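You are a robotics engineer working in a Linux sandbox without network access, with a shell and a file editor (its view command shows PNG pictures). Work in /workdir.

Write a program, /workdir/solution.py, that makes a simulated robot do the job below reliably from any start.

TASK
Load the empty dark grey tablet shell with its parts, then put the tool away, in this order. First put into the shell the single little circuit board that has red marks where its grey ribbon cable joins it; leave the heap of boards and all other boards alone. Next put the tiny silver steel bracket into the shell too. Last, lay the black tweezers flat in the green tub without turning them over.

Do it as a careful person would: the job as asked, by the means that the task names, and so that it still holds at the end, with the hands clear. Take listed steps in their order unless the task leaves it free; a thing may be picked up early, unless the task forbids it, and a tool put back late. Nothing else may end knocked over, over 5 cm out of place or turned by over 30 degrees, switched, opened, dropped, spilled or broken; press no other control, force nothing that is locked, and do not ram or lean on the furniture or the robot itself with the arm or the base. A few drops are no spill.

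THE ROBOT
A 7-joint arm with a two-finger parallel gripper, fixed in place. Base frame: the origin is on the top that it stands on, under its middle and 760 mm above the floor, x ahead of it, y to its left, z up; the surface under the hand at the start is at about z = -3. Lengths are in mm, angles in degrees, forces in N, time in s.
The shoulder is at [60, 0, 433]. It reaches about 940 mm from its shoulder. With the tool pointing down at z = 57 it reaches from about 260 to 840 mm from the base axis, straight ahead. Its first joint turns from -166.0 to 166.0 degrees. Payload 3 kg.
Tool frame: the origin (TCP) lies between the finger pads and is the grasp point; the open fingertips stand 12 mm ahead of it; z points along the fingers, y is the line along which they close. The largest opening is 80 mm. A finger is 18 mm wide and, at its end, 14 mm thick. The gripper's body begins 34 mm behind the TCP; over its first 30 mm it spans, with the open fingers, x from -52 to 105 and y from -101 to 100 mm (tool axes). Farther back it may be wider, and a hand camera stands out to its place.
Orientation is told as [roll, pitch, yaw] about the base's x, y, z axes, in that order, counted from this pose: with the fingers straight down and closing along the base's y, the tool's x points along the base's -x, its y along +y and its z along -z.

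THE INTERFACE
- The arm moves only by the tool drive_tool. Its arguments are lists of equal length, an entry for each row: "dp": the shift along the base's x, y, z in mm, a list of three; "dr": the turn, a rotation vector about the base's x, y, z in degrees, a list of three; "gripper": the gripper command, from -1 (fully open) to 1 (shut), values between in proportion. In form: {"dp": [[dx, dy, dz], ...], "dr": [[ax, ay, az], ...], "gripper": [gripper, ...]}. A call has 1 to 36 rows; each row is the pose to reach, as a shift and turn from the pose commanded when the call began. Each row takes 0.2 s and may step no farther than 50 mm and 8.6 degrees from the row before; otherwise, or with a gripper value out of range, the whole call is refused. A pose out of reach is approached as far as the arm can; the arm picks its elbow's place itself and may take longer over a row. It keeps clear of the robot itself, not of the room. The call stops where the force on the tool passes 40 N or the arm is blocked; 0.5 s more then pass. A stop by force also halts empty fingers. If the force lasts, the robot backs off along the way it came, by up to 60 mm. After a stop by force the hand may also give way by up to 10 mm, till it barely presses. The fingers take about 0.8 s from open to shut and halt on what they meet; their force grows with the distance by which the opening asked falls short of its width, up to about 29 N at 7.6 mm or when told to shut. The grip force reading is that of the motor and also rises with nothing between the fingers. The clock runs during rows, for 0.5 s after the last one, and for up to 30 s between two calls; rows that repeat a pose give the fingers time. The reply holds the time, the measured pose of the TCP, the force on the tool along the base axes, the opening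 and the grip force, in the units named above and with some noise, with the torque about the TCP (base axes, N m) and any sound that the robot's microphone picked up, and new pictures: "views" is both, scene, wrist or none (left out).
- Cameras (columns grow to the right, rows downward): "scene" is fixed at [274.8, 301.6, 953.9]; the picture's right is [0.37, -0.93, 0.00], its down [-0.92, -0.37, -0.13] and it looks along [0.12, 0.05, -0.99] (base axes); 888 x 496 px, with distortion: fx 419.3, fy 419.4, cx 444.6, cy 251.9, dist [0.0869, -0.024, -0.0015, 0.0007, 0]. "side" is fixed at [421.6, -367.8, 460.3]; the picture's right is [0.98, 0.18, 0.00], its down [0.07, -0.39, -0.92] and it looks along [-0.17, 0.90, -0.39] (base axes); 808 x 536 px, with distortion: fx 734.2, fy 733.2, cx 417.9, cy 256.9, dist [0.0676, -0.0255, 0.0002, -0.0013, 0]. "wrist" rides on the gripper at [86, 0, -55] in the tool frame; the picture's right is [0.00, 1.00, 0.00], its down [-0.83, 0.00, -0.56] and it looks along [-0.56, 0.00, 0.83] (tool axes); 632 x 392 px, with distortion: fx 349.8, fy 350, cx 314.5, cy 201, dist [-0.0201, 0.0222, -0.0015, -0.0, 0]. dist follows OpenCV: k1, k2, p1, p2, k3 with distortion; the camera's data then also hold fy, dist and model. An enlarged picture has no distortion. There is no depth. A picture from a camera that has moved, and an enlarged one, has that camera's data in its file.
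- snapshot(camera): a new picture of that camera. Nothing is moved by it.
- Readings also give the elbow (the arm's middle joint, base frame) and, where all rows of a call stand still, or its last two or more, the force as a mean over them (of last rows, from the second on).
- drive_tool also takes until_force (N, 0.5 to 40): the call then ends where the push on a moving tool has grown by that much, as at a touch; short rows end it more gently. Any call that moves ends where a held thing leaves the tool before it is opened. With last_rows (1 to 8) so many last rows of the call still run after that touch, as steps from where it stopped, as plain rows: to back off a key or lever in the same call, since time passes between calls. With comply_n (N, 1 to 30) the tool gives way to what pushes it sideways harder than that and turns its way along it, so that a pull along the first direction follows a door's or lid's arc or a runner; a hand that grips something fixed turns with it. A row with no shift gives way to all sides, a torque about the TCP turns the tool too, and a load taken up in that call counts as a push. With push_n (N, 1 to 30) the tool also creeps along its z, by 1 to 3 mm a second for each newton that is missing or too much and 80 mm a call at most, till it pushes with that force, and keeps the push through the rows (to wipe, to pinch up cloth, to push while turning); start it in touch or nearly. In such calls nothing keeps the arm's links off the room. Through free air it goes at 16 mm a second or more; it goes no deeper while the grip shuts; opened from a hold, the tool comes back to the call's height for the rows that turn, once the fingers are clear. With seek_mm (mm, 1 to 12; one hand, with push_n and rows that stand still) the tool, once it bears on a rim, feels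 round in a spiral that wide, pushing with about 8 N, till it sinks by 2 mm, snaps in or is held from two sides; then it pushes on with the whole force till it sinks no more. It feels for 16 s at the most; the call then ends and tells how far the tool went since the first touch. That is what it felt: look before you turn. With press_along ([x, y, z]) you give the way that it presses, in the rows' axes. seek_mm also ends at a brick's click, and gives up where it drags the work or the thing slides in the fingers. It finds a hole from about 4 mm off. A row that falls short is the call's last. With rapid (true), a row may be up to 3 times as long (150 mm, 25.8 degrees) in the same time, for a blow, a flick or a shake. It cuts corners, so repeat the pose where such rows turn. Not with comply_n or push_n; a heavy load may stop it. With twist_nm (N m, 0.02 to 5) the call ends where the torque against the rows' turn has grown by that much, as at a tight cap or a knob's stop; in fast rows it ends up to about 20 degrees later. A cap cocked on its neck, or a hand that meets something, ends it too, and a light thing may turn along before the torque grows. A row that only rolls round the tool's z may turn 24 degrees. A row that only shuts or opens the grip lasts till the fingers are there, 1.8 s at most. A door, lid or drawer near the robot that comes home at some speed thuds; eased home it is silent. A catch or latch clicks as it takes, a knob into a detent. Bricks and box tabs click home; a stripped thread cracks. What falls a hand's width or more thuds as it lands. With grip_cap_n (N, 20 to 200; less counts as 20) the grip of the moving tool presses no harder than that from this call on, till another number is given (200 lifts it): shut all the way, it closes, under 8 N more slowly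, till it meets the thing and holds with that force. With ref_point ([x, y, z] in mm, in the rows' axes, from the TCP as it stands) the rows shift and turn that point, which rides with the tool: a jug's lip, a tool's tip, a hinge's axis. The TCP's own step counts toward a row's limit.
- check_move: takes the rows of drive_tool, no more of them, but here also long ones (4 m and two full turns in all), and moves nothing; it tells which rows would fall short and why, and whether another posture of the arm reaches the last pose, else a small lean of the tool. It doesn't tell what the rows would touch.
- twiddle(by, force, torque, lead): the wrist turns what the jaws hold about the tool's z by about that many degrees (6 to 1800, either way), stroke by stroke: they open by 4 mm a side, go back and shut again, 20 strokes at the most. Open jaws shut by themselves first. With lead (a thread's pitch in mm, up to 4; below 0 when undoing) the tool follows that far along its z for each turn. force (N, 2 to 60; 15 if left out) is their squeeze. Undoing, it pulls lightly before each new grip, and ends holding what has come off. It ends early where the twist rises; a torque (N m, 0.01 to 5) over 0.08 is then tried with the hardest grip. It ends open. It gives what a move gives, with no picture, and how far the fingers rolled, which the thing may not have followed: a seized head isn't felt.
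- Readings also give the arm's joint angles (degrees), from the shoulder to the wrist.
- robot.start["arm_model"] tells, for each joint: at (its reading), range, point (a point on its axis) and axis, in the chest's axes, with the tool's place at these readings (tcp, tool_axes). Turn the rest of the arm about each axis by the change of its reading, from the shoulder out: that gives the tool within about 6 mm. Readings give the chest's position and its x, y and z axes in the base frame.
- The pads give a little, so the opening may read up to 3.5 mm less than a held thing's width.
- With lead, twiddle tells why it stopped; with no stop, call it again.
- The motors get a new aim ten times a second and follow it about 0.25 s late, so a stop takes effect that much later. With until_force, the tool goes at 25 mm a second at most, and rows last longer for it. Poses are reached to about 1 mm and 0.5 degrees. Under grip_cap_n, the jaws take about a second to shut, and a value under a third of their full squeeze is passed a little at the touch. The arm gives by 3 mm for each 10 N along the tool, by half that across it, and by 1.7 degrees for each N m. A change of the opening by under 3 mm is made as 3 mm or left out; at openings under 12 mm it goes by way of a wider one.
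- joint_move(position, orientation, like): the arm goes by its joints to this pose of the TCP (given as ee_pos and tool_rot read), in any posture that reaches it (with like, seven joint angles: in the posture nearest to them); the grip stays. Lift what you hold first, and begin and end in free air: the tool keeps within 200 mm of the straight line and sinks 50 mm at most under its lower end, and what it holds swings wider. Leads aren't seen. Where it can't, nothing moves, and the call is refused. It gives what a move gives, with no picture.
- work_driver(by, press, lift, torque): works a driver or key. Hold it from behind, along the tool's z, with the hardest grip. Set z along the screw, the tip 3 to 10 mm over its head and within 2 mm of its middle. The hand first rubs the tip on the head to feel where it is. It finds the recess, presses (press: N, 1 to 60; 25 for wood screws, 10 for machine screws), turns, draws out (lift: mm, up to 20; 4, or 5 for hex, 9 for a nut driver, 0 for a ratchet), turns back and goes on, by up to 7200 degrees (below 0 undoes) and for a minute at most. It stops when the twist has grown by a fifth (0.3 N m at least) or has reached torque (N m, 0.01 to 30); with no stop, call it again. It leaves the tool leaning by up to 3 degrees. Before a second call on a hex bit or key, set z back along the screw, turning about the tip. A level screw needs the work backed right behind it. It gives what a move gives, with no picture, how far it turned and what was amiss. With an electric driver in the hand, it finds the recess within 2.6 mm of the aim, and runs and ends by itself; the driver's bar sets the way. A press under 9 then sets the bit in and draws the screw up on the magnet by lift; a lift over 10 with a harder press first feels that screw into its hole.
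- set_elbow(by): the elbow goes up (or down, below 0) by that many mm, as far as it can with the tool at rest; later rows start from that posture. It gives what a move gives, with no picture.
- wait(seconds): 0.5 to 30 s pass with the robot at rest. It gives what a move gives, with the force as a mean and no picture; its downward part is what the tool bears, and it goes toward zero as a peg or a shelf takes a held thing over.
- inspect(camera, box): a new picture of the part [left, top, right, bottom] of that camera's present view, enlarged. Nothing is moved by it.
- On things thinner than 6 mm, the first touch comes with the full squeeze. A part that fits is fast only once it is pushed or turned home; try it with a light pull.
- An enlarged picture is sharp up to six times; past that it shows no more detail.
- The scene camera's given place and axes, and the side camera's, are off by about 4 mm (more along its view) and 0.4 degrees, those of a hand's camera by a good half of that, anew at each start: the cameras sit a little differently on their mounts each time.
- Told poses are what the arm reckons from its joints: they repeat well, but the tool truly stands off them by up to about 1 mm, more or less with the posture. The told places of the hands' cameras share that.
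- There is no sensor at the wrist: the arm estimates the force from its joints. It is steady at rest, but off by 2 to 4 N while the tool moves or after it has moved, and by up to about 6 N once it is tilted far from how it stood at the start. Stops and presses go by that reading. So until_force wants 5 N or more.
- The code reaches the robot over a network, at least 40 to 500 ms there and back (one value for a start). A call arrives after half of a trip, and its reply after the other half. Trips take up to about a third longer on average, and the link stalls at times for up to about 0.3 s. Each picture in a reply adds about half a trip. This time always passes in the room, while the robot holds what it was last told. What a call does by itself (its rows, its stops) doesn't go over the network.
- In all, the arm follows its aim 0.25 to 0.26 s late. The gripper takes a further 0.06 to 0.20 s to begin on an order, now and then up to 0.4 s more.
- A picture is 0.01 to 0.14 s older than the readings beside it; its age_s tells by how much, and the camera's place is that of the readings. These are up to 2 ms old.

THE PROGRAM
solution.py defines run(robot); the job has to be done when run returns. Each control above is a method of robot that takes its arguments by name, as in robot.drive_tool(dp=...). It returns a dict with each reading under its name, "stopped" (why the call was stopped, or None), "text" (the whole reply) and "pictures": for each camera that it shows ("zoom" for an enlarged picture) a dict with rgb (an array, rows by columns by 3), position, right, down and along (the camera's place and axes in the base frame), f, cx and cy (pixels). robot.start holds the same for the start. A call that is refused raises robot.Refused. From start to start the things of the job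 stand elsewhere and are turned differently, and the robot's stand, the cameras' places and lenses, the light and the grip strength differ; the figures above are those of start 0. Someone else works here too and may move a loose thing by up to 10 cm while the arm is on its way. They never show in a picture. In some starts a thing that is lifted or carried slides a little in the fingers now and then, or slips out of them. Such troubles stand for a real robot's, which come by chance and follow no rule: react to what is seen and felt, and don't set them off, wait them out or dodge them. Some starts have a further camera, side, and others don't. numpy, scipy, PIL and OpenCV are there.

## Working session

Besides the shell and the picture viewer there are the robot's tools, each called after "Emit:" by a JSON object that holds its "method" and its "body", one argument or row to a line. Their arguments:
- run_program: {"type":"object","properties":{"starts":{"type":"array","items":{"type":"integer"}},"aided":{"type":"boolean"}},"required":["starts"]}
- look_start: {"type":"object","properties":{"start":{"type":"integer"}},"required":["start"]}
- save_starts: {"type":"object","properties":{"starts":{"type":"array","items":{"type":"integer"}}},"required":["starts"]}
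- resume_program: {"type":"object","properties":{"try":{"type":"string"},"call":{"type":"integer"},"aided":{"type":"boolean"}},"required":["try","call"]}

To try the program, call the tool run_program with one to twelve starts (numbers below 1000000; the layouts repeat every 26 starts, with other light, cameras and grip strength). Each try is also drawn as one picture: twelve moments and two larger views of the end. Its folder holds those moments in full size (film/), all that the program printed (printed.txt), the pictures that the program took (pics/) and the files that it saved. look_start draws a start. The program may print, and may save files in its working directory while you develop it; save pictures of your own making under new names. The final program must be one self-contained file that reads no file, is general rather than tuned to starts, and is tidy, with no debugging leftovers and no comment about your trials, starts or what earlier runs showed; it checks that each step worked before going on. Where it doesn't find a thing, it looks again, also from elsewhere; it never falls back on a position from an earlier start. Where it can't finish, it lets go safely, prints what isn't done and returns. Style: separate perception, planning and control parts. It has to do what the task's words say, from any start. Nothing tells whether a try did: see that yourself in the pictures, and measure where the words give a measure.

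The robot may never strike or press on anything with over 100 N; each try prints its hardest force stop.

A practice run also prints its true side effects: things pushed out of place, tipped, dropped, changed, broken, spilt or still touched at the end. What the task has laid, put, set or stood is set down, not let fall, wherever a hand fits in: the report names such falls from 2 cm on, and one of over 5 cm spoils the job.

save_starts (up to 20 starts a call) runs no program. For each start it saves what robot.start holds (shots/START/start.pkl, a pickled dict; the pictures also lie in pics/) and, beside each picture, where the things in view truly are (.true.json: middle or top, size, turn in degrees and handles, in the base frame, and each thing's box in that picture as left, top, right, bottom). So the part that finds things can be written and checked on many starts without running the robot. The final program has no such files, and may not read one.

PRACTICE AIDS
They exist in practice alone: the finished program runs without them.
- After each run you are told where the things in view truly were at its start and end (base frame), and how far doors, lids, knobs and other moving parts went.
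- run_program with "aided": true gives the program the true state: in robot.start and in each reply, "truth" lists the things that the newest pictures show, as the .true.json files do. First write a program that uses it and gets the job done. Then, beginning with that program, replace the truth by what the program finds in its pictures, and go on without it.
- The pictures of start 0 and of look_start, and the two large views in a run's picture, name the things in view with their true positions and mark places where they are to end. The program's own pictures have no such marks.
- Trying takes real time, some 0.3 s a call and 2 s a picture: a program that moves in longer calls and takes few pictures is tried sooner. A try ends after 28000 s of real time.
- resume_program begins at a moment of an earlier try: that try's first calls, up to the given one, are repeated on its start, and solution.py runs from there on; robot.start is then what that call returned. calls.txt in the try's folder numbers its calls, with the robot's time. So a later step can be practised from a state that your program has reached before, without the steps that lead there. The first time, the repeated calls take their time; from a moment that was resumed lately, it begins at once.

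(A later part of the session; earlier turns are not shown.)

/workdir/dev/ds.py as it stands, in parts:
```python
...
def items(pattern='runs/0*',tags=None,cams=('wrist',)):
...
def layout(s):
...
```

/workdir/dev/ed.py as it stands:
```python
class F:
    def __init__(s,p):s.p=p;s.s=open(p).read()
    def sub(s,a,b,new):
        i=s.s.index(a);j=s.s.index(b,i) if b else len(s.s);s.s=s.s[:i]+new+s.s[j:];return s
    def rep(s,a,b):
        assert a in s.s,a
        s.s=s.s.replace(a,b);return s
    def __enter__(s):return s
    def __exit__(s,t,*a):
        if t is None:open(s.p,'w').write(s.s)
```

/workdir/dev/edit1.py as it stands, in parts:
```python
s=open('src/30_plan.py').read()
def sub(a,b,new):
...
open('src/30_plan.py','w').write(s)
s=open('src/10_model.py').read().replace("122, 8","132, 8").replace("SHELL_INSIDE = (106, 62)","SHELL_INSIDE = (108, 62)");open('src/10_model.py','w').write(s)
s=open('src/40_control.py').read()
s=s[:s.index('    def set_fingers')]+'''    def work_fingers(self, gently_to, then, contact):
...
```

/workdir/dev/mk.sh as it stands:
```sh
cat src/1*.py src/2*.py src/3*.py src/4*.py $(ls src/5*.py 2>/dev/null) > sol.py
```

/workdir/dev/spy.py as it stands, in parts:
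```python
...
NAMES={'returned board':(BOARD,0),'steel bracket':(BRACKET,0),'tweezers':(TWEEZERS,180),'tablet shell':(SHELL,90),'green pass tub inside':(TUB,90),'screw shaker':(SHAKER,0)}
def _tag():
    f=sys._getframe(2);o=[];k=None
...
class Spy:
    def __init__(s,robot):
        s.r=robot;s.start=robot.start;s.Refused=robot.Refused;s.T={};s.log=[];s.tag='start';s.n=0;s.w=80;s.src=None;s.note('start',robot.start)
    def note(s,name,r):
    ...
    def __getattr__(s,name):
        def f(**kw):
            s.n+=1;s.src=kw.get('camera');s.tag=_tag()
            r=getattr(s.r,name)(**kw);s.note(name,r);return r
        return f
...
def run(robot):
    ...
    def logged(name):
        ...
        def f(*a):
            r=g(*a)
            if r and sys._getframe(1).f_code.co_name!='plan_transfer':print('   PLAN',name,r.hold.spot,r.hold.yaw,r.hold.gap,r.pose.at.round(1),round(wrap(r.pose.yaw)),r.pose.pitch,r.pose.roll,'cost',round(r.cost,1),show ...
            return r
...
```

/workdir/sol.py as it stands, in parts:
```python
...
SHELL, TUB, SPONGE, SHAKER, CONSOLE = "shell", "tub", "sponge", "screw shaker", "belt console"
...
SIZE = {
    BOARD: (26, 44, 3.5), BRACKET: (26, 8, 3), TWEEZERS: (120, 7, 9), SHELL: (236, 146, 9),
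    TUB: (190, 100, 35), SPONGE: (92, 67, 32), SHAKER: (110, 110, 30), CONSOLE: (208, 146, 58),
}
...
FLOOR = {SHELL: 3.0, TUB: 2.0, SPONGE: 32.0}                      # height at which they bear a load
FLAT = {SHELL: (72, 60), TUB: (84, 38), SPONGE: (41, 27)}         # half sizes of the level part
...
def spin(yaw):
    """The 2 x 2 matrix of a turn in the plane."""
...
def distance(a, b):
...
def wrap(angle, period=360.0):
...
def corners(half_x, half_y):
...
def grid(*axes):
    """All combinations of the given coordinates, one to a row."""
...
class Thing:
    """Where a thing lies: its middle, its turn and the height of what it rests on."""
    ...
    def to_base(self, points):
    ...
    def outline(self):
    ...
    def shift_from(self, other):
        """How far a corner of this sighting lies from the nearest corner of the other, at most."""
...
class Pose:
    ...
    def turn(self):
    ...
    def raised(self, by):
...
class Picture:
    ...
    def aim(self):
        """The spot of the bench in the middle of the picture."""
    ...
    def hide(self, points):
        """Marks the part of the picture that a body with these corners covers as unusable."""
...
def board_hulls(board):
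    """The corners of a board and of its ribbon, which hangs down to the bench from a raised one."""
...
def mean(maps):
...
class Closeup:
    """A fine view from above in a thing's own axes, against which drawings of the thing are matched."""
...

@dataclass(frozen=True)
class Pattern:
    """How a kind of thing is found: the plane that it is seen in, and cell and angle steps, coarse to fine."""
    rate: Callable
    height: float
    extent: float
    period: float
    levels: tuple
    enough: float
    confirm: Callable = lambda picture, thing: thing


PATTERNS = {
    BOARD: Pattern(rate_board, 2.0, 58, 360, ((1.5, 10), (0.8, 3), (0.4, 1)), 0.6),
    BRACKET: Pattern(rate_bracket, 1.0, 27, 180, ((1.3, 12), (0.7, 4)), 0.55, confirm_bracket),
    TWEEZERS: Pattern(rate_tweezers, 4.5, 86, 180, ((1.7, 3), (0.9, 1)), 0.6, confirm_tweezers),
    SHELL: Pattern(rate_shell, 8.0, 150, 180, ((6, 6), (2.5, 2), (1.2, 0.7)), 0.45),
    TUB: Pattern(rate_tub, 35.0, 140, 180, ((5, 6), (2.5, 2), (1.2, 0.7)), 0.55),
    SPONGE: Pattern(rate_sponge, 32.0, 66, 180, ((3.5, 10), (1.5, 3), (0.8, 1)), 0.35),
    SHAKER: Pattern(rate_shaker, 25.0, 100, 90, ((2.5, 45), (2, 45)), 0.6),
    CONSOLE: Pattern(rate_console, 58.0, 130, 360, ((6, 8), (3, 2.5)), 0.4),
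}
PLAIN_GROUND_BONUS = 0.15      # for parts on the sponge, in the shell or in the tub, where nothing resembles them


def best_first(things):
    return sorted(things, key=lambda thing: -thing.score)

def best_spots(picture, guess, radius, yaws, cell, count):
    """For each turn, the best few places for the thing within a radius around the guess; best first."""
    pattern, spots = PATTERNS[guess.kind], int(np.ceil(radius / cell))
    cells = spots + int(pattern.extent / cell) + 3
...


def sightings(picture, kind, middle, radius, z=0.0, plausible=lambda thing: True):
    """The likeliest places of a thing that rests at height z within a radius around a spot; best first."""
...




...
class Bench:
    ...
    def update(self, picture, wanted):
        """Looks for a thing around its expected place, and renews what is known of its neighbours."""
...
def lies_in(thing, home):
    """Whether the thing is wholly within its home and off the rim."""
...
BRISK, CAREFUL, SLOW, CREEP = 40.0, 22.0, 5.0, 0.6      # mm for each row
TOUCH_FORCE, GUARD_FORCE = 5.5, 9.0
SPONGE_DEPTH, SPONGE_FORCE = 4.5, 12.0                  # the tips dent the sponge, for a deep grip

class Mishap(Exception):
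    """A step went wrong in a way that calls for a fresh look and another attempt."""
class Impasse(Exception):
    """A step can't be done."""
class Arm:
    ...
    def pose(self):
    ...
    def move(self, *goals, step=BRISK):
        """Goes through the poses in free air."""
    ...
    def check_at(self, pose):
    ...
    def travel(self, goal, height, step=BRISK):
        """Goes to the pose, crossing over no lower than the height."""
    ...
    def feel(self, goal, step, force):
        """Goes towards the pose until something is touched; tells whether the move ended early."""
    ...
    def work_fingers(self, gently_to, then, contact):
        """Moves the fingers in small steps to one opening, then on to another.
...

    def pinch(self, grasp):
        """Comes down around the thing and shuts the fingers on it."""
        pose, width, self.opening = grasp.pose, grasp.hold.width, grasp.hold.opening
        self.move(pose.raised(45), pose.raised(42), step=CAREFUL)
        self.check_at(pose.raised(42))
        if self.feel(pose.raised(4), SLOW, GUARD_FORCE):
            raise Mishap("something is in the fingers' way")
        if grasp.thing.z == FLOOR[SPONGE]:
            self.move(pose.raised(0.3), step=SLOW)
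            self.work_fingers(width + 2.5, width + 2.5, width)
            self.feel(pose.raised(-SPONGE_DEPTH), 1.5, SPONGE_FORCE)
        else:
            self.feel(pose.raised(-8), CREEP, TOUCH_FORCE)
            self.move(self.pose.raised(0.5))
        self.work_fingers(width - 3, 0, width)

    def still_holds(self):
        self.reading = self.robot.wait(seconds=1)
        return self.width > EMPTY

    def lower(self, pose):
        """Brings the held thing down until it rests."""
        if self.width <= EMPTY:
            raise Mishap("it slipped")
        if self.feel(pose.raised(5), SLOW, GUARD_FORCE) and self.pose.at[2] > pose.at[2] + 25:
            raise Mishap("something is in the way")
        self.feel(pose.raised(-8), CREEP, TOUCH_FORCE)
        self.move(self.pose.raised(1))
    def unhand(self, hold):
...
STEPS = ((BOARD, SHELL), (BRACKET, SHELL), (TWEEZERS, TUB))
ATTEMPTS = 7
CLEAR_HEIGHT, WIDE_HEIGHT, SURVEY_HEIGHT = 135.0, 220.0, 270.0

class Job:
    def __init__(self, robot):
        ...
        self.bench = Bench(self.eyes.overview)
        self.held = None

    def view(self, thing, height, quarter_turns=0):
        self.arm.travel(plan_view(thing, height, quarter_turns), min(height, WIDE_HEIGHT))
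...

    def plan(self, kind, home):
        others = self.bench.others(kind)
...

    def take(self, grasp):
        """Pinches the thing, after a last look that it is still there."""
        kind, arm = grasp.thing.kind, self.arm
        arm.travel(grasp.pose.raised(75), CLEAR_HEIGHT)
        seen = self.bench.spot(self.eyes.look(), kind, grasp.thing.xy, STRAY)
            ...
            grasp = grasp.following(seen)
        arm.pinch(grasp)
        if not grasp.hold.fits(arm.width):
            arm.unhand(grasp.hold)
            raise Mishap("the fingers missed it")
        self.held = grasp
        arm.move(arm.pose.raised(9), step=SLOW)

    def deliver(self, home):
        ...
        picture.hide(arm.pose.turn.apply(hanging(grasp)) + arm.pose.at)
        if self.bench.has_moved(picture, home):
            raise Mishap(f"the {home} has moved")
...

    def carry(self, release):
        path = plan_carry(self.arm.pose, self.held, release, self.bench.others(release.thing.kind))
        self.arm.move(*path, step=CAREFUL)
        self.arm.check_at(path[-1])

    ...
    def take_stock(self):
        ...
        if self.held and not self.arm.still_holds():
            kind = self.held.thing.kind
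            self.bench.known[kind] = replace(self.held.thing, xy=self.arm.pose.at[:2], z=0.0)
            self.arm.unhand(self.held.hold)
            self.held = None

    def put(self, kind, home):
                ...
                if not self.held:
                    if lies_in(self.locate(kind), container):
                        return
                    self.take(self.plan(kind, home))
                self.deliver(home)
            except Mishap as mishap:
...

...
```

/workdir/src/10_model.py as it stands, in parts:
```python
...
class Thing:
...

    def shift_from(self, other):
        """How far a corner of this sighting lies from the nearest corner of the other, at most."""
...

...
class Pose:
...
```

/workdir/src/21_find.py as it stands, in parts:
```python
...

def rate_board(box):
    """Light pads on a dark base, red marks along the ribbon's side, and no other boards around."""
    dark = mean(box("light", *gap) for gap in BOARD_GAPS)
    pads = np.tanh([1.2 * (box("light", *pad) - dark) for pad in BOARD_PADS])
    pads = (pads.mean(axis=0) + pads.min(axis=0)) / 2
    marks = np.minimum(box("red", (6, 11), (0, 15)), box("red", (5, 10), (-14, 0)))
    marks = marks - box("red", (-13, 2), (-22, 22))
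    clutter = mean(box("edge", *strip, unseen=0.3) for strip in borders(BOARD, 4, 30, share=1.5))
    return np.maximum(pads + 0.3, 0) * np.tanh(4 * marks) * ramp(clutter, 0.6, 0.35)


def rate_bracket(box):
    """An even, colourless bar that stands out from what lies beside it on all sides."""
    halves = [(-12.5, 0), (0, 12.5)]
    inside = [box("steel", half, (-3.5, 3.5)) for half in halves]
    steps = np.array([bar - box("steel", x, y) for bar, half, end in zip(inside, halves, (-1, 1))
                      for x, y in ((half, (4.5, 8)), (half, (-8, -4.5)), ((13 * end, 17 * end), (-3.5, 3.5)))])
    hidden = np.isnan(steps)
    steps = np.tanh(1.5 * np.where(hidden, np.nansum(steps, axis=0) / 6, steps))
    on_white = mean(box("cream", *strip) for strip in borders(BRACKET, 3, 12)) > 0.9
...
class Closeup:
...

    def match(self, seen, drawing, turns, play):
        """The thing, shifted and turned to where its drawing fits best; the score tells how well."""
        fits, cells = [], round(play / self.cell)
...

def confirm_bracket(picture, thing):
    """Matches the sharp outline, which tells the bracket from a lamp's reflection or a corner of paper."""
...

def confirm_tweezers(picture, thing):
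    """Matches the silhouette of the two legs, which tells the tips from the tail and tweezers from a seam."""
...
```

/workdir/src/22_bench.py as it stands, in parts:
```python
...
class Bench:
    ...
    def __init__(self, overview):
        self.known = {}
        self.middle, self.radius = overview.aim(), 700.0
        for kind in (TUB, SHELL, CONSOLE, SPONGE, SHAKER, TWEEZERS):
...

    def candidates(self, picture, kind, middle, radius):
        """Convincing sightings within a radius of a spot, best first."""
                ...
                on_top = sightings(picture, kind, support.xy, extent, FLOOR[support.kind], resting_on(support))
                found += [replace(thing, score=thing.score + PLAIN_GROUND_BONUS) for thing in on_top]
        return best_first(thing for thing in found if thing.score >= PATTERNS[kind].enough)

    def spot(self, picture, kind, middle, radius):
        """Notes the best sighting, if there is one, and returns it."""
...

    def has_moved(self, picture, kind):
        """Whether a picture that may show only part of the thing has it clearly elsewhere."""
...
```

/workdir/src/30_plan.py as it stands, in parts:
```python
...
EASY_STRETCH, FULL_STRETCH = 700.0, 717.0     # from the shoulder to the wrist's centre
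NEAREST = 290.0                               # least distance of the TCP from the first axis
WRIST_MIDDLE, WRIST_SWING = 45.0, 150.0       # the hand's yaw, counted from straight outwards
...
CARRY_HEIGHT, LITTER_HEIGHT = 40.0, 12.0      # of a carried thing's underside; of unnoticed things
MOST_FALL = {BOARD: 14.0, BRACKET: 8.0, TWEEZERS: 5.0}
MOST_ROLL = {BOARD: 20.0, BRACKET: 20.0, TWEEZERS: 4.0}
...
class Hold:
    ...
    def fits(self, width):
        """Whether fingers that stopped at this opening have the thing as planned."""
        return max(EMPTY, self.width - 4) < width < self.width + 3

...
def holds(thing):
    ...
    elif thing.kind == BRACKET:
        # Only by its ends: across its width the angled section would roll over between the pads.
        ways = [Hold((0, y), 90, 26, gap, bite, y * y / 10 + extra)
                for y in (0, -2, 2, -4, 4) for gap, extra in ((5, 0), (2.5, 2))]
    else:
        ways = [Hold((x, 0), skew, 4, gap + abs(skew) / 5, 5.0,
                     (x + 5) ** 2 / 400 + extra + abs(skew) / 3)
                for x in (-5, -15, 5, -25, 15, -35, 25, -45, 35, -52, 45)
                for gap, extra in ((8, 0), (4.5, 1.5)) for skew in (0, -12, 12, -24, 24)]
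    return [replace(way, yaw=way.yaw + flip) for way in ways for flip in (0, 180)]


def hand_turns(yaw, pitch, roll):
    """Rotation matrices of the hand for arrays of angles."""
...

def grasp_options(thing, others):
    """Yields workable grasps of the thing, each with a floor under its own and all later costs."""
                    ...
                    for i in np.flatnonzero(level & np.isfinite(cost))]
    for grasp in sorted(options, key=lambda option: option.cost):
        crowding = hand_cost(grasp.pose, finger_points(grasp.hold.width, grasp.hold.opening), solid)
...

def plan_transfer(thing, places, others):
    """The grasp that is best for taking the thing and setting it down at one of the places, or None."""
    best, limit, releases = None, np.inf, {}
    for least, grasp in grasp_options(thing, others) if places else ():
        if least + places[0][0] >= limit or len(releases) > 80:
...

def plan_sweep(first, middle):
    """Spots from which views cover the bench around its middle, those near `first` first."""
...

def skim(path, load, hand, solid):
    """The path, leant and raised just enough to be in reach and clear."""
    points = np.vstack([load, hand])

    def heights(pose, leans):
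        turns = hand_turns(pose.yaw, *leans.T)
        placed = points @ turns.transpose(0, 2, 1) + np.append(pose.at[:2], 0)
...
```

```bash
cd /workdir && cat >> dev/e.py <<'E'
    f.sub('@dataclass(frozen=True)\nclass Pattern','PLAIN_GROUND_BONUS','''@dataclass(frozen=True)
class Pattern:
    """How a kind of thing is found. It is seen in a plane at `height` and judged within `extent` of its
    middle; `levels` are the search's cell sizes and angle steps, from coarse to fine."""
    kind: str
    rate: Callable
    height: float
    extent: float
    period: float
    levels: tuple
    enough: float
    confirm: Callable = lambda picture, thing: thing


PATTERNS = {pattern.kind: pattern for pattern in (
    Pattern(BOARD, rate_board, 2.0, 58, 360, ((1.5, 10), (0.8, 3), (0.4, 1)), 0.6),
    Pattern(BRACKET, rate_bracket, 1.0, 27, 180, ((1.3, 12), (0.7, 4)), 0.55, confirm_bracket),
    Pattern(TWEEZERS, rate_tweezers, 4.5, 86, 180, ((1.7, 3), (0.9, 1)), 0.6, confirm_tweezers),
    Pattern(SHELL, rate_shell, 8.0, 150, 180, ((6, 6), (2.5, 2), (1.2, 0.7)), 0.45),
    Pattern(TUB, rate_tub, 35.0, 140, 180, ((5, 6), (2.5, 2), (1.2, 0.7)), 0.55),
    Pattern(SPONGE, rate_sponge, 32.0, 66, 180, ((3.5, 10), (1.5, 3), (0.8, 1)), 0.35),
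    Pattern(SHAKER, rate_shaker, 25.0, 100, 90, ((2.5, 45), (2, 45)), 0.6),
    Pattern(CONSOLE, rate_console, 58.0, 130, 360, ((6, 8), (3, 2.5)), 0.4),
)}
BOARD_BACK = replace(PATTERNS[BOARD], rate=rate_board_back, height=3.5, enough=0.5)
''')
    f.rep('def best_spots(picture, guess,','def best_spots(picture, pattern, guess,')
    f.rep('pattern, spots = PATTERNS[guess.kind], int(','spots = int(')
    f.sub('def sightings(',None,'''def sightings(picture, pattern, middle, radius, z, plausible):
    """The likeliest places of a thing that rests at height z within a radius around a spot; best first."""
    cell, step = pattern.levels[0]
    guess, distinct = Thing(pattern.kind, np.asarray(middle, float), 0.0, z), []
    for thing in best_spots(picture, pattern, guess, radius, np.arange(0, pattern.period, step), cell, 3):
        if (thing.score > 0.05 and plausible(thing)
                and all(thing.shift_from(other) > SIZE[thing.kind][0] / 3 for other in distinct)):
            distinct.append(thing)
    found = distinct[:6]
    for (wider, _), (cell, step) in itertools.pairwise(pattern.levels):
        found = [best_spots(picture, pattern, thing, 3 * wider, thing.yaw + step * np.arange(-3, 4), cell, 1)[0]
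                 for thing in found]
    return best_first(pattern.confirm(picture, thing) for thing in found)
''')
with F('src/22_bench.py') as f:
    f.rep('self.known = {}\n','self.known, self.dropped = {}, set()\n')
    f.sub('    def candidates(','    def spot(','''    def matches(self, picture, pattern, middle, radius):
        """Convincing fits of a pattern within a radius of a spot, on the bench or on a support; best first."""
        def resting_on(support):
            return lambda thing: (self.support(thing) is support and distance(thing.xy, self.middle) < self.radius
                                  and IN_REACH[0] < np.linalg.norm(thing.xy) < IN_REACH[1])

        found = sightings(picture, pattern, middle, radius, 0.0, resting_on(None))
        for support in self.known.values():
            if support.kind in SUPPORTS.get(pattern.kind, ()) and distance(support.xy, middle) < radius:
                extent = np.hypot(*SIZE[support.kind][:2]) / 2
                on_top = sightings(picture, pattern, support.xy, extent, FLOOR[support.kind], resting_on(support))
                found += [replace(thing, score=thing.score + PLAIN_GROUND_BONUS) for thing in on_top]
        return best_first(thing for thing in found if thing.score >= pattern.enough)

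    def candidates(self, picture, kind, middle, radius):
        """What may be the thing, best first. Only a board that has fallen is taken to lie face down."""
        if kind == BRACKET and BOARD in self.known:
            for part in board_hulls(self.known[BOARD]):
                picture.hide(part)
        found = self.matches(picture, PATTERNS[kind], middle, radius)
        if not found and kind == BOARD and kind in self.dropped:
            found = self.matches(picture, BOARD_BACK, middle, radius)
        return found

''')
E
python3 dev/e.py && bash dev/mk.sh && cat > dev/t7.py <<'E'
from ds import *
for l,P,T in items('runs/015_start10'):
    if l['n']>=22 or l['n'] in (4,6):
        b=T[BOARD];f=sightings(P,BOARD_BACK,P.aim(),200,3,lambda t:True)
        print(l['name'],[(round(x.score,2),round(x.shift_from(b)),round(wrap(x.yaw-b.yaw))) for x in f[:3]])
o=[]
for l,P,T in items('runs/01[45]*',['deliver']):
    k=TUB if 'twee' in l['tag'] else SHELL;r=[]
    for d in ((0,0),(40,0),(0,40),(0,-40),(-80,0),(0,80)):
        home=replace(T[k],z=FLOOR[k]-PATTERNS[k].height,xy=T[k].to_base(d));c=Closeup(P,home,FLAT[k],2).cues
        col=c.neutral if k==SHELL else c.leaf_green
        r.append('%.2f'%((col*c.shown).sum()/(c.shown.sum()+1e-6)))
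    o.append(f"{l['name'][3:]} {k[:2]} {c.shown.mean():.1f}: "+' '.join(x.lstrip('0') for x in r))
print('\n'.join(o))
E
python3 dev/t7.py
```

```text
015s10:4 [(0.57, 107, -89), (0.53, 118, -147), (0.51, 113, -87)]
015s10:6 [(0.44, 155, 179), (0.38, 144, -123), (0.31, 158, 123)]
015s10:22 [(0.66, 20, -103), (0.58, 24, -56), (0.56, 22, -176)]
015s10:24 [(0.64, 2, -2), (0.63, 26, -123), (0.62, 26, 117)]
015s10:26 [(0.67, 25, -122), (0.6, 137, -177), (0.59, 175, -170)]
015s10:28 [(0.51, 45, -37), (0.47, 24, -113), (0.44, 38, 116)]
015s10:30 [(0.7, 2, 0), (0.59, 27, 120), (0.55, 26, -123)]
015s10:32 [(0.53, 21, -103), (0.45, 25, -43), (0.45, 23, 7)]
015s10:34 [(0.64, 17, -110), (0.63, 23, -57), (0.61, 22, -60)]
015s10:36 [(0.36, 217, 44), (0.28, 225, -77), (0.27, 71, 59)]
015s10:38 [(0.33, 221, -132), (0.33, 229, 2), (0.31, 225, -178)]
015s10:40 [(0.68, 512, -84), (0.68, 512, -83), (0.67, 463, -103)]
015s10:42 [(0.54, 500, -78), (0.51, 501, -71), (0.51, 491, 85)]
s0:15 sh 0.6: .98 1.00 .98 .83 .95 .92
s0:40 sh 0.6: .99 1.00 .99 .98 .98 .93
s0:72 tu 0.8: .97 .97 .87 .81 .97 .43
s10:15 sh 0.6: .98 .97 .81 .97 1.00 .61
s10:40 sh 0.3: .99 .98 .98 .98 .89 .99
s4:15 sh 0.6: .98 .96 .82 .97 1.00 .58
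s4:40 sh 0.3: .99 .98 .98 .98 .85 1.00
s4:90 tu 0.8: .98 .98 .87 .84 .97 .40
s5:15 sh 0.6: .97 .96 .97 .97 1.00 .99
s5:40 sh 0.7: 1.00 .99 1.00 .99 .95 1.00
s5:64 tu 0.8: .96 .96 .76 .74 .95 .31
s6:15 sh 0.5: .97 1.00 .89 .97 .95 .80
s6:40 sh 0.2: .99 .99 .98 .98 .97 1.00
s6:74 tu 0.8: .98 .98 .86 .90 .98 .41
s1:36 sh 0.3: .98 .97 .96 .99 .96 .92
s1:63 sh 0.8: .98 .98 .94 .97 .92 .77
s1:89 tu 0.9: .97 .96 .72 .87 .98 .25
s12:19 sh 0.8: .99 .99 .92 .93 1.00 .77
s12:46 sh 0.7: .97 .98 .94 .94 .98 .83
s12:72 tu 0.9: .97 .96 .69 .79 .97 .23
s15:17 sh 0.6: .97 .96 .97 .84 1.00 .93
s15:44 sh 0.4: .99 .98 .98 .98 1.00 .99
s15:70 tu 0.9: .97 .97 .81 .82 .98 .31
s7:18 sh 0.7: .98 .97 .97 .88 1.00 .97
s7:45 sh 0.7: .99 .99 .99 .98 .96 .99
s7:71 tu 0.8: .96 .96 .89 .84 .96 .43
s9:17 sh 0.7: .97 .96 .97 .86 1.00 .99
s9:44 sh 0.7: .99 .99 .99 .91 .89 1.00
s9:70 tu 0.9: .97 .92 .96 .97 .97 .58
```

```bash
cd /workdir && cat > dev/e.py <<'E'
from ed import *
with F('src/21_find.py') as f:
    f.sub('def pad_contrast(','def lies_alone','')
    f.sub('def rate_board(box):','def rate_bracket(box):','''def rate_board(box):
    """Light pads on a dark base, with red marks along the ribbon's side."""
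    dark = mean(box("light", *gap) for gap in BOARD_GAPS)
    pads = np.tanh([1.2 * (box("light", *pad) - dark) for pad in BOARD_PADS])
    pads = (pads.mean(axis=0) + pads.min(axis=0)) / 2
    marks = np.minimum(box("red", (6, 11), (0, 15)), box("red", (5, 10), (-14, 0)))
    marks = marks - box("red", (-13, 2), (-22, 22))
    return np.maximum(pads + 0.3, 0) * np.tanh(4 * marks) * lies_alone(box)


def rate_board_back(box):
    """Four corner pads, a comb of pins and the ribbon's root, each lighter than all that is between them."""
    pads, gaps = (np.array([box("light", *area) for area in areas]) for areas in (BACK_PADS, BACK_GAPS))
    usual, least = pads.mean(axis=0) - gaps.mean(axis=0), pads.min(axis=0) - gaps.max(axis=0)
    not_green = ramp(box("over_red", (-12, 12), (-20, 20)), 0.15, 0.03)
    return (np.tanh(2 * usual) + np.tanh(2 * least)) / 2 * not_green * lies_alone(box)


''')
E
python3 dev/e.py && bash dev/mk.sh && cat > dev/t7.py <<'E'
from ds import *
for l,P,T in items('runs/015_start10'):
    if l['n']>=22 or l['n'] in (4,6):
        b=T[BOARD];f=sightings(P,BOARD_BACK,P.aim(),200,3,lambda t:True)
        print(l['name'],[(round(x.score,2),round(x.shift_from(b)),round(wrap(x.yaw-b.yaw))) for x in f[:3]])
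o=[]
for l,P,T in items('runs/01[45]*',['deliver']):
    kind=l['tag'].split()[1];k=TUB if 'twee' in l['tag'] else SHELL;r=[]
    t=T[kind];P.hide(np.c_[t.to_base(corners(SIZE[kind][0]/2+3,SIZE[kind][1]/2+3)),np.full(4,t.z+2)])
    b=replace(t,z=0);c=Closeup(P,b,np.array(SIZE[kind][:2])/2+15,2).cues
    col=c.dark_grey if k==SHELL else c.leaf_green
    o.append(f"{l['name'][3:]} {kind[:2]} {c.shown.mean():.1f} %.2f"%((col*c.shown).sum()/(c.shown.sum()+1e-6)))
print(' | '.join(o))
E
python3 dev/t7.py
```

```text
015s10:4 [(0.53, 118, 93), (0.43, 346, -172), (0.4, 289, 154)]
015s10:6 [(0.38, 32, -32), (0.31, 20, 99), (0.19, 157, -180)]
015s10:22 [(0.72, 25, -53), (0.66, 18, -112), (0.63, 22, -83)]
015s10:24 [(0.64, 26, -122), (0.6, 2, -2), (0.38, 97, 159)]
015s10:26 [(0.47, 136, -179), (0.45, 24, -132), (0.44, 105, -177)]
015s10:28 [(0.71, 2, 2), (0.57, 24, -113), (0.37, 40, 93)]
015s10:30 [(0.88, 2, -1), (0.74, 26, 119), (0.67, 25, -122)]
015s10:32 [(0.5, 24, -90), (0.45, 20, -114), (0.3, 181, 147)]
015s10:34 [(0.73, 24, -57), (0.73, 23, -60), (0.65, 21, -70)]
015s10:36 [(0.09, 362, 125), (0.04, 357, 166)]
015s10:38 [(0.22, 408, 74), (0.19, 417, -17), (0.19, 409, 179)]
015s10:40 [(0.32, 568, 39), (0.3, 569, 46), (0.25, 442, -126)]
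015s10:42 [(0.44, 621, -34), (0.43, 620, -118), (0.42, 551, 34)]
s0:15 bo 0.6 0.84 | s0:40 br 1.0 1.00 | s0:72 tw 0.4 1.00 | s10:15 bo 0.6 0.87 | s10:40 br 1.0 1.00 | s4:15 bo 0.6 0.87 | s4:40 br 1.0 1.00 | s4:90 tw 0.4 1.00 | s5:15 bo 0.6 0.84 | s5:40 br 1.0 1.00 | s5:64 tw 0.4 1.00 | s6:15 bo 0.6 0.95 | s6:40 br 1.0 0.75 | s6:74 tw 0.4 1.00 | s1:36 bo 0.3 0.98 | s1:63 br 1.0 0.86 | s1:89 tw 0.4 0.99 | s12:19 bo 1.0 1.00 | s12:46 br 1.0 0.98 | s12:72 tw 0.4 0.99 | s15:17 bo 0.6 0.93 | s15:44 br 1.0 1.00 | s15:70 tw 0.3 1.00 | s7:18 bo 0.6 0.99 | s7:45 br 1.0 1.00 | s7:71 tw 0.4 1.00 | s9:17 bo 0.6 0.94 | s9:44 br 1.0 1.00 | s9:70 tw 0.5 0.99
```

```bash
cd /workdir && cat > dev/e.py <<'E'
from ed import *
with F('src/21_find.py') as f:
    f.sub('def lies_alone','def rate_bracket(box):','''def pad_contrast(box, pads, gaps):
    dark = mean(box("light", *gap) for gap in gaps)
    steps = np.tanh([1.2 * (box("light", *pad) - dark) for pad in pads])
    return (steps.mean(axis=0) + steps.min(axis=0)) / 2


def lies_alone(box):
    """Tells a single board from one of the heap."""
    return ramp(mean(box("edge", *strip, unseen=0.3) for strip in borders(BOARD, 4, 30, share=1.5)), 0.6, 0.35)


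def rate_board(box):
    """Light pads on a dark base, with red marks along the ribbon's side."""
    marks = np.minimum(box("red", (6, 11), (0, 15)), box("red", (5, 10), (-14, 0)))
    marks = marks - box("red", (-13, 2), (-22, 22))
    return np.maximum(pad_contrast(box, BOARD_PADS, BOARD_GAPS) + 0.3, 0) * np.tanh(4 * marks) * lies_alone(box)


def rate_board_back(box):
    """Four corner pads, a comb of pins and the ribbon's root, on a dark base that is not green."""
    not_green = ramp(box("over_red", (-12, 12), (-20, 20)), 0.2, 0.03)
    return pad_contrast(box, BACK_PADS, BACK_GAPS) * not_green * lies_alone(box)


''')
    f.sub('    def match(self, seen','        """The thing, shifted','''    def detail(self, layer):
        """The layer without its slow changes, such as glare."""
        shown = self.cues.shown
        around = ndimage.gaussian_filter(layer * shown, 4) / (ndimage.gaussian_filter(shown, 4) + 1e-6)
        rest = (layer - around) * shown
        return np.tanh(rest / (2 * rest.std() + 1e-6))

    def match(self, seen, drawing, turns, play):
''')
    f.sub('def confirm_bracket(','def confirm_tweezers','''def confirm_board_back(picture, thing):
    """Matches the pads' shapes, which tells the board's true turn."""
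    view = Closeup(picture, thing, (16.8, 24.8), 0.8)
    pads = [grid(x, y)[[0, 1, 3, 2]] for x, y in BACK_PADS]

    def drawing(turn):
        return view.detail(view.draw([pad @ spin(turn).T for pad in pads], 1))

    return view.match(view.detail(view.cues.light), drawing, np.arange(-6, 7, 2), 2.4)


def confirm_bracket(picture, thing):
    """Matches the sharp outline, which tells the bracket from a lamp's reflection or a corner of paper."""
    view = Closeup(picture, thing, (20, 11), 0.35)

    def drawing(turn):
        return view.detail(view.draw([Thing(BRACKET, np.zeros(2), turn).outline()], 1))

    fit = view.match(view.detail(view.cues.steel), drawing, np.arange(-6, 7), 3)
    return replace(fit, score=fit.score * ramp(thing.score, -1.2, 0.6))


''')
E
python3 dev/e.py && bash dev/mk.sh && sed -i '/^o=\[\]/,$d' dev/t7.py && python3 dev/t7.py
```

```text
015s10:4 [(0.57, 107, -89), (0.53, 118, -147), (0.5, 112, -89)]
015s10:6 [(0.32, 155, -179), (0.31, 20, 100), (0.31, 31, -31)]
015s10:22 [(0.66, 20, -103), (0.58, 24, -56), (0.56, 22, -176)]
015s10:24 [(0.64, 2, -2), (0.63, 26, -123), (0.62, 26, 117)]
015s10:26 [(0.67, 25, -122), (0.6, 137, -177), (0.59, 175, -170)]
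015s10:28 [(0.61, 3, 3), (0.47, 24, -113), (0.44, 38, 116)]
015s10:30 [(0.7, 2, 0), (0.59, 27, 120), (0.55, 26, -123)]
015s10:32 [(0.53, 21, -103), (0.44, 24, 8), (0.42, 25, -43)]
015s10:34 [(0.64, 17, -110), (0.63, 23, -57), (0.61, 22, -60)]
015s10:36 [(0.12, 74, 1), (0.11, 98, 5), (0.11, 360, 130)]
015s10:38 [(0.22, 414, -23), (0.22, 411, -178), (0.17, 410, 52)]
015s10:40 [(0.3, 447, -157), (0.22, 568, 46), (0.22, 568, 45)]
015s10:42 [(0.43, 619, -107), (0.43, 619, -111), (0.4, 551, 32)]
```

```bash
cd /workdir && cat > dev/e.py <<'E'
from ed import *
with F('src/21_find.py') as f:
    f.rep('BOARD_BACK = replace(PATTERNS[BOARD], rate=rate_board_back, height=3.5, enough=0.5)','BOARD_BACK = Pattern(BOARD, rate_board_back, 2.0, 58, 360, ((1.3, 10), (0.8, 3)), 0.5, confirm_board_back)')
    f.rep('''def pad_contrast(box, pads, gaps):
    dark = mean(box("light", *gap) for gap in gaps)
    steps = np.tanh([1.2 * (box("light", *pad) - dark)''','''def pad_contrast(box, cue, pads, gaps):
    dark = mean(box(cue, *gap) for gap in gaps)
    steps = np.tanh([1.2 * (box(cue, *pad) - dark)''')
    f.rep('pad_contrast(box, BOARD_PADS','pad_contrast(box, "light", BOARD_PADS').rep('pad_contrast(box, BACK_PADS','pad_contrast(box, "steel", BACK_PADS')
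E
python3 dev/e.py && bash dev/mk.sh && python3 dev/t7.py
```

```text
015s10:4 [(0.29, 121, -88), (0.28, 107, -87), (0.28, 107, -90)]
015s10:6 [(0.29, 41, 159), (0.29, 157, -180), (0.27, 20, 113)]
015s10:22 [(0.4, 21, -179), (0.39, 24, -54), (0.32, 19, -75)]
015s10:24 [(0.61, 4, -6), (0.33, 38, 56), (0.31, 26, -124)]
015s10:26 [(0.35, 26, -127), (0.34, 177, -174), (0.33, 139, -175)]
015s10:28 [(0.55, 5, 6), (0.37, 42, 85), (0.29, 53, -92)]
015s10:30 [(0.54, 3, 0), (0.44, 28, 117), (0.41, 24, -94)]
015s10:32 [(0.29, 289, 6), (0.28, 294, 37), (0.25, 293, 126)]
015s10:34 [(0.4, 22, -129), (0.4, 24, -56), (0.35, 19, -169)]
015s10:36 [(0.28, 74, 3), (0.28, 100, 3), (0.23, 64, 1)]
015s10:38 [(0.31, 412, -18), (0.23, 409, -177), (0.15, 415, -44)]
015s10:40 [(0.23, 524, 59), (0.22, 462, 12), (0.21, 470, 141)]
015s10:42 [(0.36, 449, -95), (0.33, 448, -58), (0.31, 443, 14)]
```

```bash
cd /workdir && cat > dev/e.py <<'E'
from ed import *
with F('src/10_model.py') as f:
    f.rep('''    def shift_from(self, other):''','''    def underside(self):
        points = self.to_base(grid(np.linspace(-0.5, 0.5, 13), np.linspace(-0.5, 0.5, 7)) * SIZE[self.kind][:2])
        return np.insert(points, 2, self.z, axis=1)

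    def shift_from(self, other):''')
with F('src/22_bench.py') as f:
    f.rep('''                found += [replace(thing, score=thing.score + PLAIN_GROUND_BONUS) for thing in on_top]
''','''                for thing in on_top:
                    plain = np.all(np.abs(support.to_own(thing.xy)) < np.add(FLAT[support.kind], 4))
                    found.append(replace(thing, score=thing.score + plain * PLAIN_GROUND_BONUS))
''')
    f.sub('    def has_moved(',None,'''    def riders(self, support):
        return [thing for thing in self.others(support.kind) if thing.kind in PARTS and support.covers(thing.xy)]

    def shift(self, support, by):
        """Notes that a thing was slid along, with whatever lies on it."""
        for thing in [support, *self.riders(support)]:
            self.known[thing.kind] = replace(thing, xy=thing.xy + by)

    def lose(self, kind, xy):
        """Notes that a part fell out of the fingers above this spot."""
        self.known[kind] = replace(self.known[kind], xy=xy, z=0.0)
        self.dropped.add(kind)


''')
with F('src/21_find.py') as f:
    f.rep('''@dataclass(frozen=True)
class Pattern''','''def shows_floor(picture, berth, home):
    """Whether the ground around a berth has the colour of the shell's or the tub's floor."""
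    cues = Closeup(picture, berth, np.array(SIZE[berth.kind][:2]) / 2 + 15, 2).cues
    floor = cues.dark_grey if home == SHELL else cues.leaf_green
    return (floor * cues.shown).sum() >= 0.55 * cues.shown.sum()


@dataclass(frozen=True)
class Pattern''')
with F('src/30_plan.py') as f:
    f.sub('MOST_FALL =','\n\n@dataclass','''MOST_FALL = {BOARD: 14.0, BRACKET: 8.0, TWEEZERS: 5.0, SPONGE: 2.0, TUB: 2.0}
MOST_ROLL = {BOARD: 20.0, BRACKET: 20.0, TWEEZERS: 4.0, SPONGE: 0.0, TUB: 0.0}
MOST_HAUL = {TWEEZERS: 120.0, SPONGE: 40.0, TUB: 40.0}
HAUL_GRIP_HEIGHT = 20.0                       # of the fingertips, on the sponge's or the tub's side
AWKWARD = 12.0                                # the cost from which on a grasp is a poor one
''')
    f.rep('< width < self.width + 3','< width < self.width + 5')
    f.rep('''        # Only by its ends: across its width the angled section would roll over between the pads.
''','')
    f.rep('''for gap, extra in ((5, 0), (2.5, 2))]
    else:
''','''for gap, extra in ((5, 0), (2.5, 2))]
        # Across its width only at need, since the angled section may roll over between the pads.
        ways += [Hold((x, 0), 0, 7, 4, bite, 25 + abs(x) / 4) for x in (0, -7, 7, -14, 14)]
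    elif thing.kind == SPONGE:
        ways = [Hold((x, 0), 0, 67, 6, 7, abs(x) / 20) for x in range(-36, 37, 6)]
    elif thing.kind == TUB:
        ways = [Hold((x, y), 0, 2, 7, 0.5, abs(x) / 40) for x in range(-72, 73, 12) for y in (-49, 49)]
        ways += [Hold((x, y), 90, 2, 7, 0.5, abs(y) / 40) for x in (-94, 94) for y in range(-26, 27, 13)]
    else:
''')
    f.sub('def grasp_options(','    for grasp in sorted(options','''def grasp_options(thing, others, misses):
    """Yields workable grasps of the thing, each with a floor under its own and all later costs.

    Grasps like those that missed cost more. A thing that lies on a rim may also be taken at that height."""
    solid, levels = obstacles(others, thing.z), [thing.z]
    if clearance(thing.underside(), solid) < -3:
        levels.append(max(thing.z, SIZE[SHELL][2] + 2))
    pitch, roll = grid(np.arange(-40, 41, 4), np.arange(-12, 13, 4)).T
    options = []
    for hold, level in itertools.product(holds(thing), levels):
        spot, yaw = thing.to_base(hold.spot), thing.yaw + hold.yaw
        turns = hand_turns(yaw, pitch, roll)
        at = np.append(spot, 0) - np.einsum("nij,nj->ni", turns, pinch_point(pitch))
        at[:, 2] = level - (turns[:, 2] @ finger_points(hold.width, hold.opening).T).min(axis=1)
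        cost = hold.cost + 0.12 * np.abs(pitch) + 0.5 * np.abs(roll) + reach_cost(at, yaw, turns[:, :, 2])
        cost += 15 * sum(distance(miss.at[:2], spot) < 12 and abs(wrap(miss.yaw - yaw, 180)) < 25 for miss in misses)
        even = (hold.width + hold.gap + FINGER_THICKNESS) * np.abs(turns[:, 2, 1]) <= hold.bite
        options += [Grasp(thing, hold, Pose(at[i], yaw, pitch[i], roll[i]), cost[i])
                    for i in np.flatnonzero(even & np.isfinite(cost))]
''')
    f.rep('def plan_transfer(thing, places, others):','def plan_transfer(thing, places, others, misses=()):')
    f.rep('grasp_options(thing, others) if','grasp_options(thing, others, misses) if')
    f.rep('''def plan_sweep(''','''def plan_haul(thing, riders, others):
    """Grasp and release that slide a thing, with what rides on it, nearer and into the open; or None."""
    around = [other for other in others if other not in riders]
    solid = obstacles(around, thing.z)
    tightest = min(6.0, clearance(thing.underside(), solid) - 0.5)
    grip_height, places = thing.z if thing.kind in PARTS else HAUL_GRIP_HEIGHT, []
    for bearing in azimuth(thing.xy) + np.arange(105, 256, 15):
        for length in np.arange(8, MOST_HAUL[thing.kind] + 1, 8):
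            there = replace(thing, xy=thing.xy + length * spin(bearing)[:, 0])
            room = clearance(there.underside(), solid)
            if room < tightest:
                break
            cost = max(0.0, distance(there.xy, SHOULDER[:2]) - EASY_RADIUS) / 3 + 60 / (abs(room) + 10)
            places.append((cost + length / 100, replace(there, z=grip_height)))
    places.sort(key=lambda place: place[0])
    for _, grasp in itertools.islice(grasp_options(replace(thing, z=grip_height), others, ()), 20):
        release = plan_release(grasp, places, around)
        if release:
            return grasp, release
    return None


def plan_sweep(''')
    f.rep('''NEAREST = 290.0                               # least distance of the TCP from the first axis''','''NEAREST, EASY_RADIUS = 290.0, 740.0           # of the TCP from the first joint's axis''')
    f.rep('\n\n\n\n\ndef skim','\n\n\ndef skim')
E
python3 dev/e.py && bash dev/mk.sh && cat > dev/t8.py <<'E'
from ds import *
import time
def desc(g):return f'{g.hold.spot} {g.hold.yaw} p{g.pose.pitch:.0f} r{g.pose.roll:.0f} c{g.cost:.1f} S{stretch(g.pose.at,g.pose.turn.apply([0,0,1])):.0f}'
for s in map(int,sys.argv[1:]):
    T=layout(s);B=Bench.__new__(Bench);B.known=T;done=set()
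    for k,h in((BOARD,SHELL),(BRACKET,SHELL),(TWEEZERS,TUB)):
      for _ in range(4):
        ot=B.others(k);pl=berths(k,T[h],ot);g=plan_transfer(T[k],pl,ot)
        mv=[] if g and g.cost<AWKWARD else [T[k]] if g else [B.support(T[k]) or T[k],T[h]]
        print(s,k,g and desc(g));H=None
        for t in mv:
            if t.kind in MOST_HAUL and t.kind not in done:
                H=plan_haul(t,B.riders(t),B.others(t.kind))
                if H:done.add(t.kind);d=H[1].thing.xy-t.xy;print('   haul',t.kind,desc(H[0]),'>',desc(H[1]),d.round(),round(distance(H[1].thing.xy,SHOULDER[:2])));B.shift(t,d);break
        if H:continue
        if g:r=plan_release(g,pl,ot);T[k]=r.thing;print('     >',desc(r))
        break
E
python3 dev/t8.py 3 20 24 9 15 1 25
```

```text
3 board None
   haul sponge (-36, 0) 0 p-40 r-4 c13.7 S707 > (-36, 0) 0 p-40 r0 c32.1 S678 [-19.  35.] 817
3 board (-2, 0) 180 p40 r0 c7.1 S706
     > (-2, 0) 180 p40 r0 c4.1 S698
3 bracket (0, 0) 90 p-8 r0 c1.1 S696
     > (0, 0) 90 p-8 r0 c2.4 S587
3 tweezers None
   haul tweezers (35, 0) 180 p-28 r-8 c18.8 S710 > (35, 0) 180 p-24 r0 c20.8 S665 [-110.   22.] 772
3 tweezers None
   haul tub (94, -26) 90 p-20 r0 c3.4 S702 > (94, -26) 90 p-20 r0 c36.6 S671 [-33.  22.] 838
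3 tweezers (35, 0) 180 p-20 r-4 c15.1 S661
     > (35, 0) 180 p-16 r-4 c12.2 S711
20 board (2, 0) 180 p0 r0 c0.5 S653
     > (2, 0) 180 p0 r0 c3.1 S427
20 bracket (0, 0) 270 p0 r0 c0.2 S603
     > (0, 0) 270 p0 r0 c2.1 S372
20 tweezers (-52, 0) 0 p-24 r-12 c21.1 S715
   haul tweezers (-45, 0) 0 p-28 r-12 c22.2 S716 > (-45, 0) 0 p-24 r4 c8.4 S662 [-101.  -24.] 736
20 tweezers (5, 0) 0 p0 r0 c1.1 S684
     > (5, 0) 0 p0 r0 c2.3 S558
24 board (2, 0) 180 p0 r0 c0.5 S687
     > (2, 0) 180 p0 r0 c3.5 S529
24 bracket (0, 0) 270 p0 r0 c0.2 S636
     > (0, 0) 270 p0 r0 c2.2 S470
24 tweezers (45, 0) 168 p-28 r-12 c29.8 S716
   haul tweezers (45, 0) 168 p-28 r-12 c29.8 S716 > (45, 0) 168 p-24 r4 c10.3 S680 [ -19. -102.] 743
24 tweezers (-15, 0) 180 p0 r0 c0.9 S693
     > (-15, 0) 180 p0 r0 c2.3 S586
9 board (2, 0) 180 p0 r0 c0.5 S687
     > (2, 0) 180 p0 r0 c3.2 S525
9 bracket (0, 0) 270 p0 r0 c0.2 S636
     > (0, 0) 270 p0 r0 c2.2 S469
9 tweezers (25, 0) 180 p-4 r-8 c8.7 S706
     > (25, 0) 180 p-4 r0 c2.7 S548
15 board (2, 0) 180 p0 r0 c0.4 S687
     > (2, 0) 180 p0 r0 c3.1 S521
15 bracket (0, 0) 270 p0 r0 c0.1 S664
     > (0, 0) 270 p0 r0 c2.0 S461
15 tweezers (25, 0) 0 p12 r0 c5.3 S706
     > (25, 0) 0 p12 r0 c4.1 S623
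1 board (0, -15.5) 270 p16 r-4 c7.8 S704
     > (0, -15.5) 270 p28 r0 c10.2 S704
1 bracket (0, 0) 270 p-24 r0 c3.1 S696
     > (0, 0) 270 p-20 r0 c8.4 S699
1 tweezers (-5, 0) 0 p0 r0 c1.7 S451
     > (-5, 0) 0 p0 r0 c2.3 S586
25 board (5, 0) 0 p4 r0 c2.3 S703
     > (5, 0) 0 p-16 r-4 c10.2 S702
25 bracket (0, 0) 90 p12 r-4 c3.8 S703
     > (0, 0) 90 p24 r0 c5.8 S702
25 tweezers (5, 0) 180 p0 r0 c1.6 S651
     > (5, 0) 180 p0 r0 c2.6 S586
```

```bash
cd /workdir && cat > dev/e.py <<'E'
from ed import *
with F('src/40_control.py') as f:
    f.sub('    def pinch(self, grasp):','    def still_holds','''    def pinch(self, grasp):
        """Comes down around the thing and shuts the fingers on it."""
        thing, pose, width, self.opening = grasp.thing, grasp.pose, grasp.hold.width, grasp.hold.opening
        self.move(pose.raised(45), pose.raised(42), step=CAREFUL)
        self.check_at(pose.raised(42))
        if self.feel(pose.raised(4), SLOW, GUARD_FORCE):
            raise Mishap("something is in the fingers' way")
        if thing.kind not in PARTS:
            self.move(pose, step=SLOW)
        elif thing.z == FLOOR[SPONGE]:
            self.move(pose.raised(0.3), step=SLOW)
            self.work_fingers(width + 2.5, width + 2.5, width)
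            self.feel(pose.raised(-SPONGE_DEPTH), 1.5, SPONGE_FORCE)
        else:
            self.feel(pose.raised(-OVERSHOOT), CREEP, TOUCH_FORCE)
            self.move(self.pose.raised(0.5))
        self.work_fingers(width - 3, width - 7 if thing.kind == SPONGE else 0, width)

    def haul(self, grasp, release):
        """Pinches a thing, slides it over the bench and lets go of it."""
        self.pinch(grasp)
        try:
            self.feel(release.pose.raised(self.pose.at[2] - grasp.pose.at[2] + 1), SLOW, HAUL_FORCE)
        finally:
            self.unhand(grasp.hold)

''')
    f.rep('''TOUCH_FORCE, GUARD_FORCE = 5.5, 9.0
''','''TOUCH_FORCE, GUARD_FORCE, HAUL_FORCE = 5.5, 9.0, 15.0
OVERSHOOT = 14.0                                        # how far below the expected ground it is felt for
''')
    f.rep('self.feel(pose.raised(-8), CREEP','self.feel(pose.raised(-OVERSHOOT), CREEP')
with F('src/50_job.py') as f:
    f.rep('ATTEMPTS = 7','ATTEMPTS = 10')
    f.rep('''        self.held = None

    def view''','''        self.held, self.misses, self.hauled = None, [], set()

    def view''')
    f.sub('    def plan(self, kind, home):','    def take(self','''    def haul(self, thing):
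        """Slides a thing a little nearer if that can be done, each kind of thing once at most."""
        if thing.kind not in MOST_HAUL or thing.kind in self.hauled:
            return False
        plan = plan_haul(thing, self.bench.riders(thing), self.bench.others(thing.kind))
        if plan is None:
            return False
        grasp, release = plan
        self.arm.travel(grasp.pose.raised(HOVER), CLEAR_HEIGHT)
        self.arm.pinch(grasp)
        self.hauled.add(thing.kind)
        self.bench.shift(thing, release.thing.xy - thing.xy)
        self.arm.haul(grasp, release)
        return True

    def choose_grasp(self, part, container):
        """The grasp for the part, or None if something was first slid nearer for want of a good one."""
        others = self.bench.others(part.kind)
        grasp = plan_transfer(part, berths(part.kind, container, others), others, self.misses)
        if grasp:
            return None if grasp.cost > AWKWARD and self.haul(part) else grasp
        if self.haul(self.bench.support(part) or part) or self.haul(container):
            return None
        raise Impasse(f"there is no way to take the {part.kind}")

''')
    f.rep('grasp.pose.raised(75)','grasp.pose.raised(HOVER)')
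    f.rep('CLEAR_HEIGHT, WIDE_HEIGHT, SURVEY_HEIGHT = 135.0, 220.0, 270.0','HOVER, CLEAR_HEIGHT, WIDE_HEIGHT, SURVEY_HEIGHT = 75.0, 135.0, 220.0, 270.0')
    f.rep('''        arm.pinch(grasp)
        if not''','''        self.misses.append(grasp.pose)
        arm.pinch(grasp)
        if not''')
    f.rep('''        self.held = grasp
        arm.move(arm.pose.raised(9), step=SLOW)
''','''        self.held, self.misses = grasp, []
''')
    f.rep('if self.bench.has_moved(picture, home):','if not shows_floor(picture, release.thing, home):')
    f.rep('''        self.arm.move(*path, step=CAREFUL)
''','''        self.arm.move(self.arm.pose.raised(9), step=SLOW)
        self.arm.move(*path, step=CAREFUL)
''')
    f.sub('''            kind = self.held.thing.kind
''','            self.arm.unhand(self.held.hold)','''            self.bench.lose(self.held.thing.kind, self.arm.pose.at[:2])
''')
    f.rep('''                    if lies_in(self.locate(kind), container):
                        return
                    self.take(self.plan(kind, home))
''','''                    part = self.locate(kind)
                    if lies_in(part, container):
                        return
                    grasp = self.choose_grasp(part, container)
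                    if grasp is None:
                        continue
                    self.take(grasp)
''')
with F('src/40_control.py') as f:
    f.rep('''        """Pinches a thing, slides it over the bench and lets go of it."""
        self.pinch(grasp)
''','''        """Slides the pinched thing over the bench and lets go of it."""
''')
with F('dev/spy.py') as f:
    f.rep("f_code.co_name!='plan_transfer'","f_code.co_name not in('plan_transfer',)")
    f.rep("            r=getattr(s.r,name)(**kw);","""            cut=None
            if name=='drive_tool' and 'carry' in s.tag and len(kw['dp'])>8 and INJECT.get(s.tag.split()[1],0)>0:
                INJECT[s.tag.split()[1]]-=1;n=len(kw['dp']);cut=int(s.rng.integers(1,max(2,n*0.85)));g=float(1-2*(s.w+7)/80)
                kw=dict(dp=kw['dp'][:cut+3],dr=kw['dr'][:cut+3]);kw['gripper']=([1.0]*cut+[g]*3)[:len(kw['dp'])];print('INJECT',s.tag,cut,n)
                r=s.r.drive_tool(**kw);s.n+=1;kw=dict(dp=[[0,0,0],[0,0,6]]+[[0,0,12]]*5,dr=[[0,0,0]]*7,gripper=[g,g,g,g,1,1,1])
            r=getattr(s.r,name)(**kw)
            if cut:r['stopped']='the held thing left the tool'
            """)
    f.rep("s.src=None;s.note","s.src=None;s.rng=np.random.default_rng(int(robot.start['pictures']['wrist']['rgb'].sum()));s.note")
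    f.rep("def _tag():","INJECT={}\ndef _tag():")
E
python3 dev/e.py && cat > dev/dev.sh <<'E'
bash dev/mk.sh; cat sol.py dev/spy.py > solution.py; echo "INJECT.update($1)" >> solution.py; python3 -c "import solution"
E
bash dev/dev.sh
```

```text
(no output)
```

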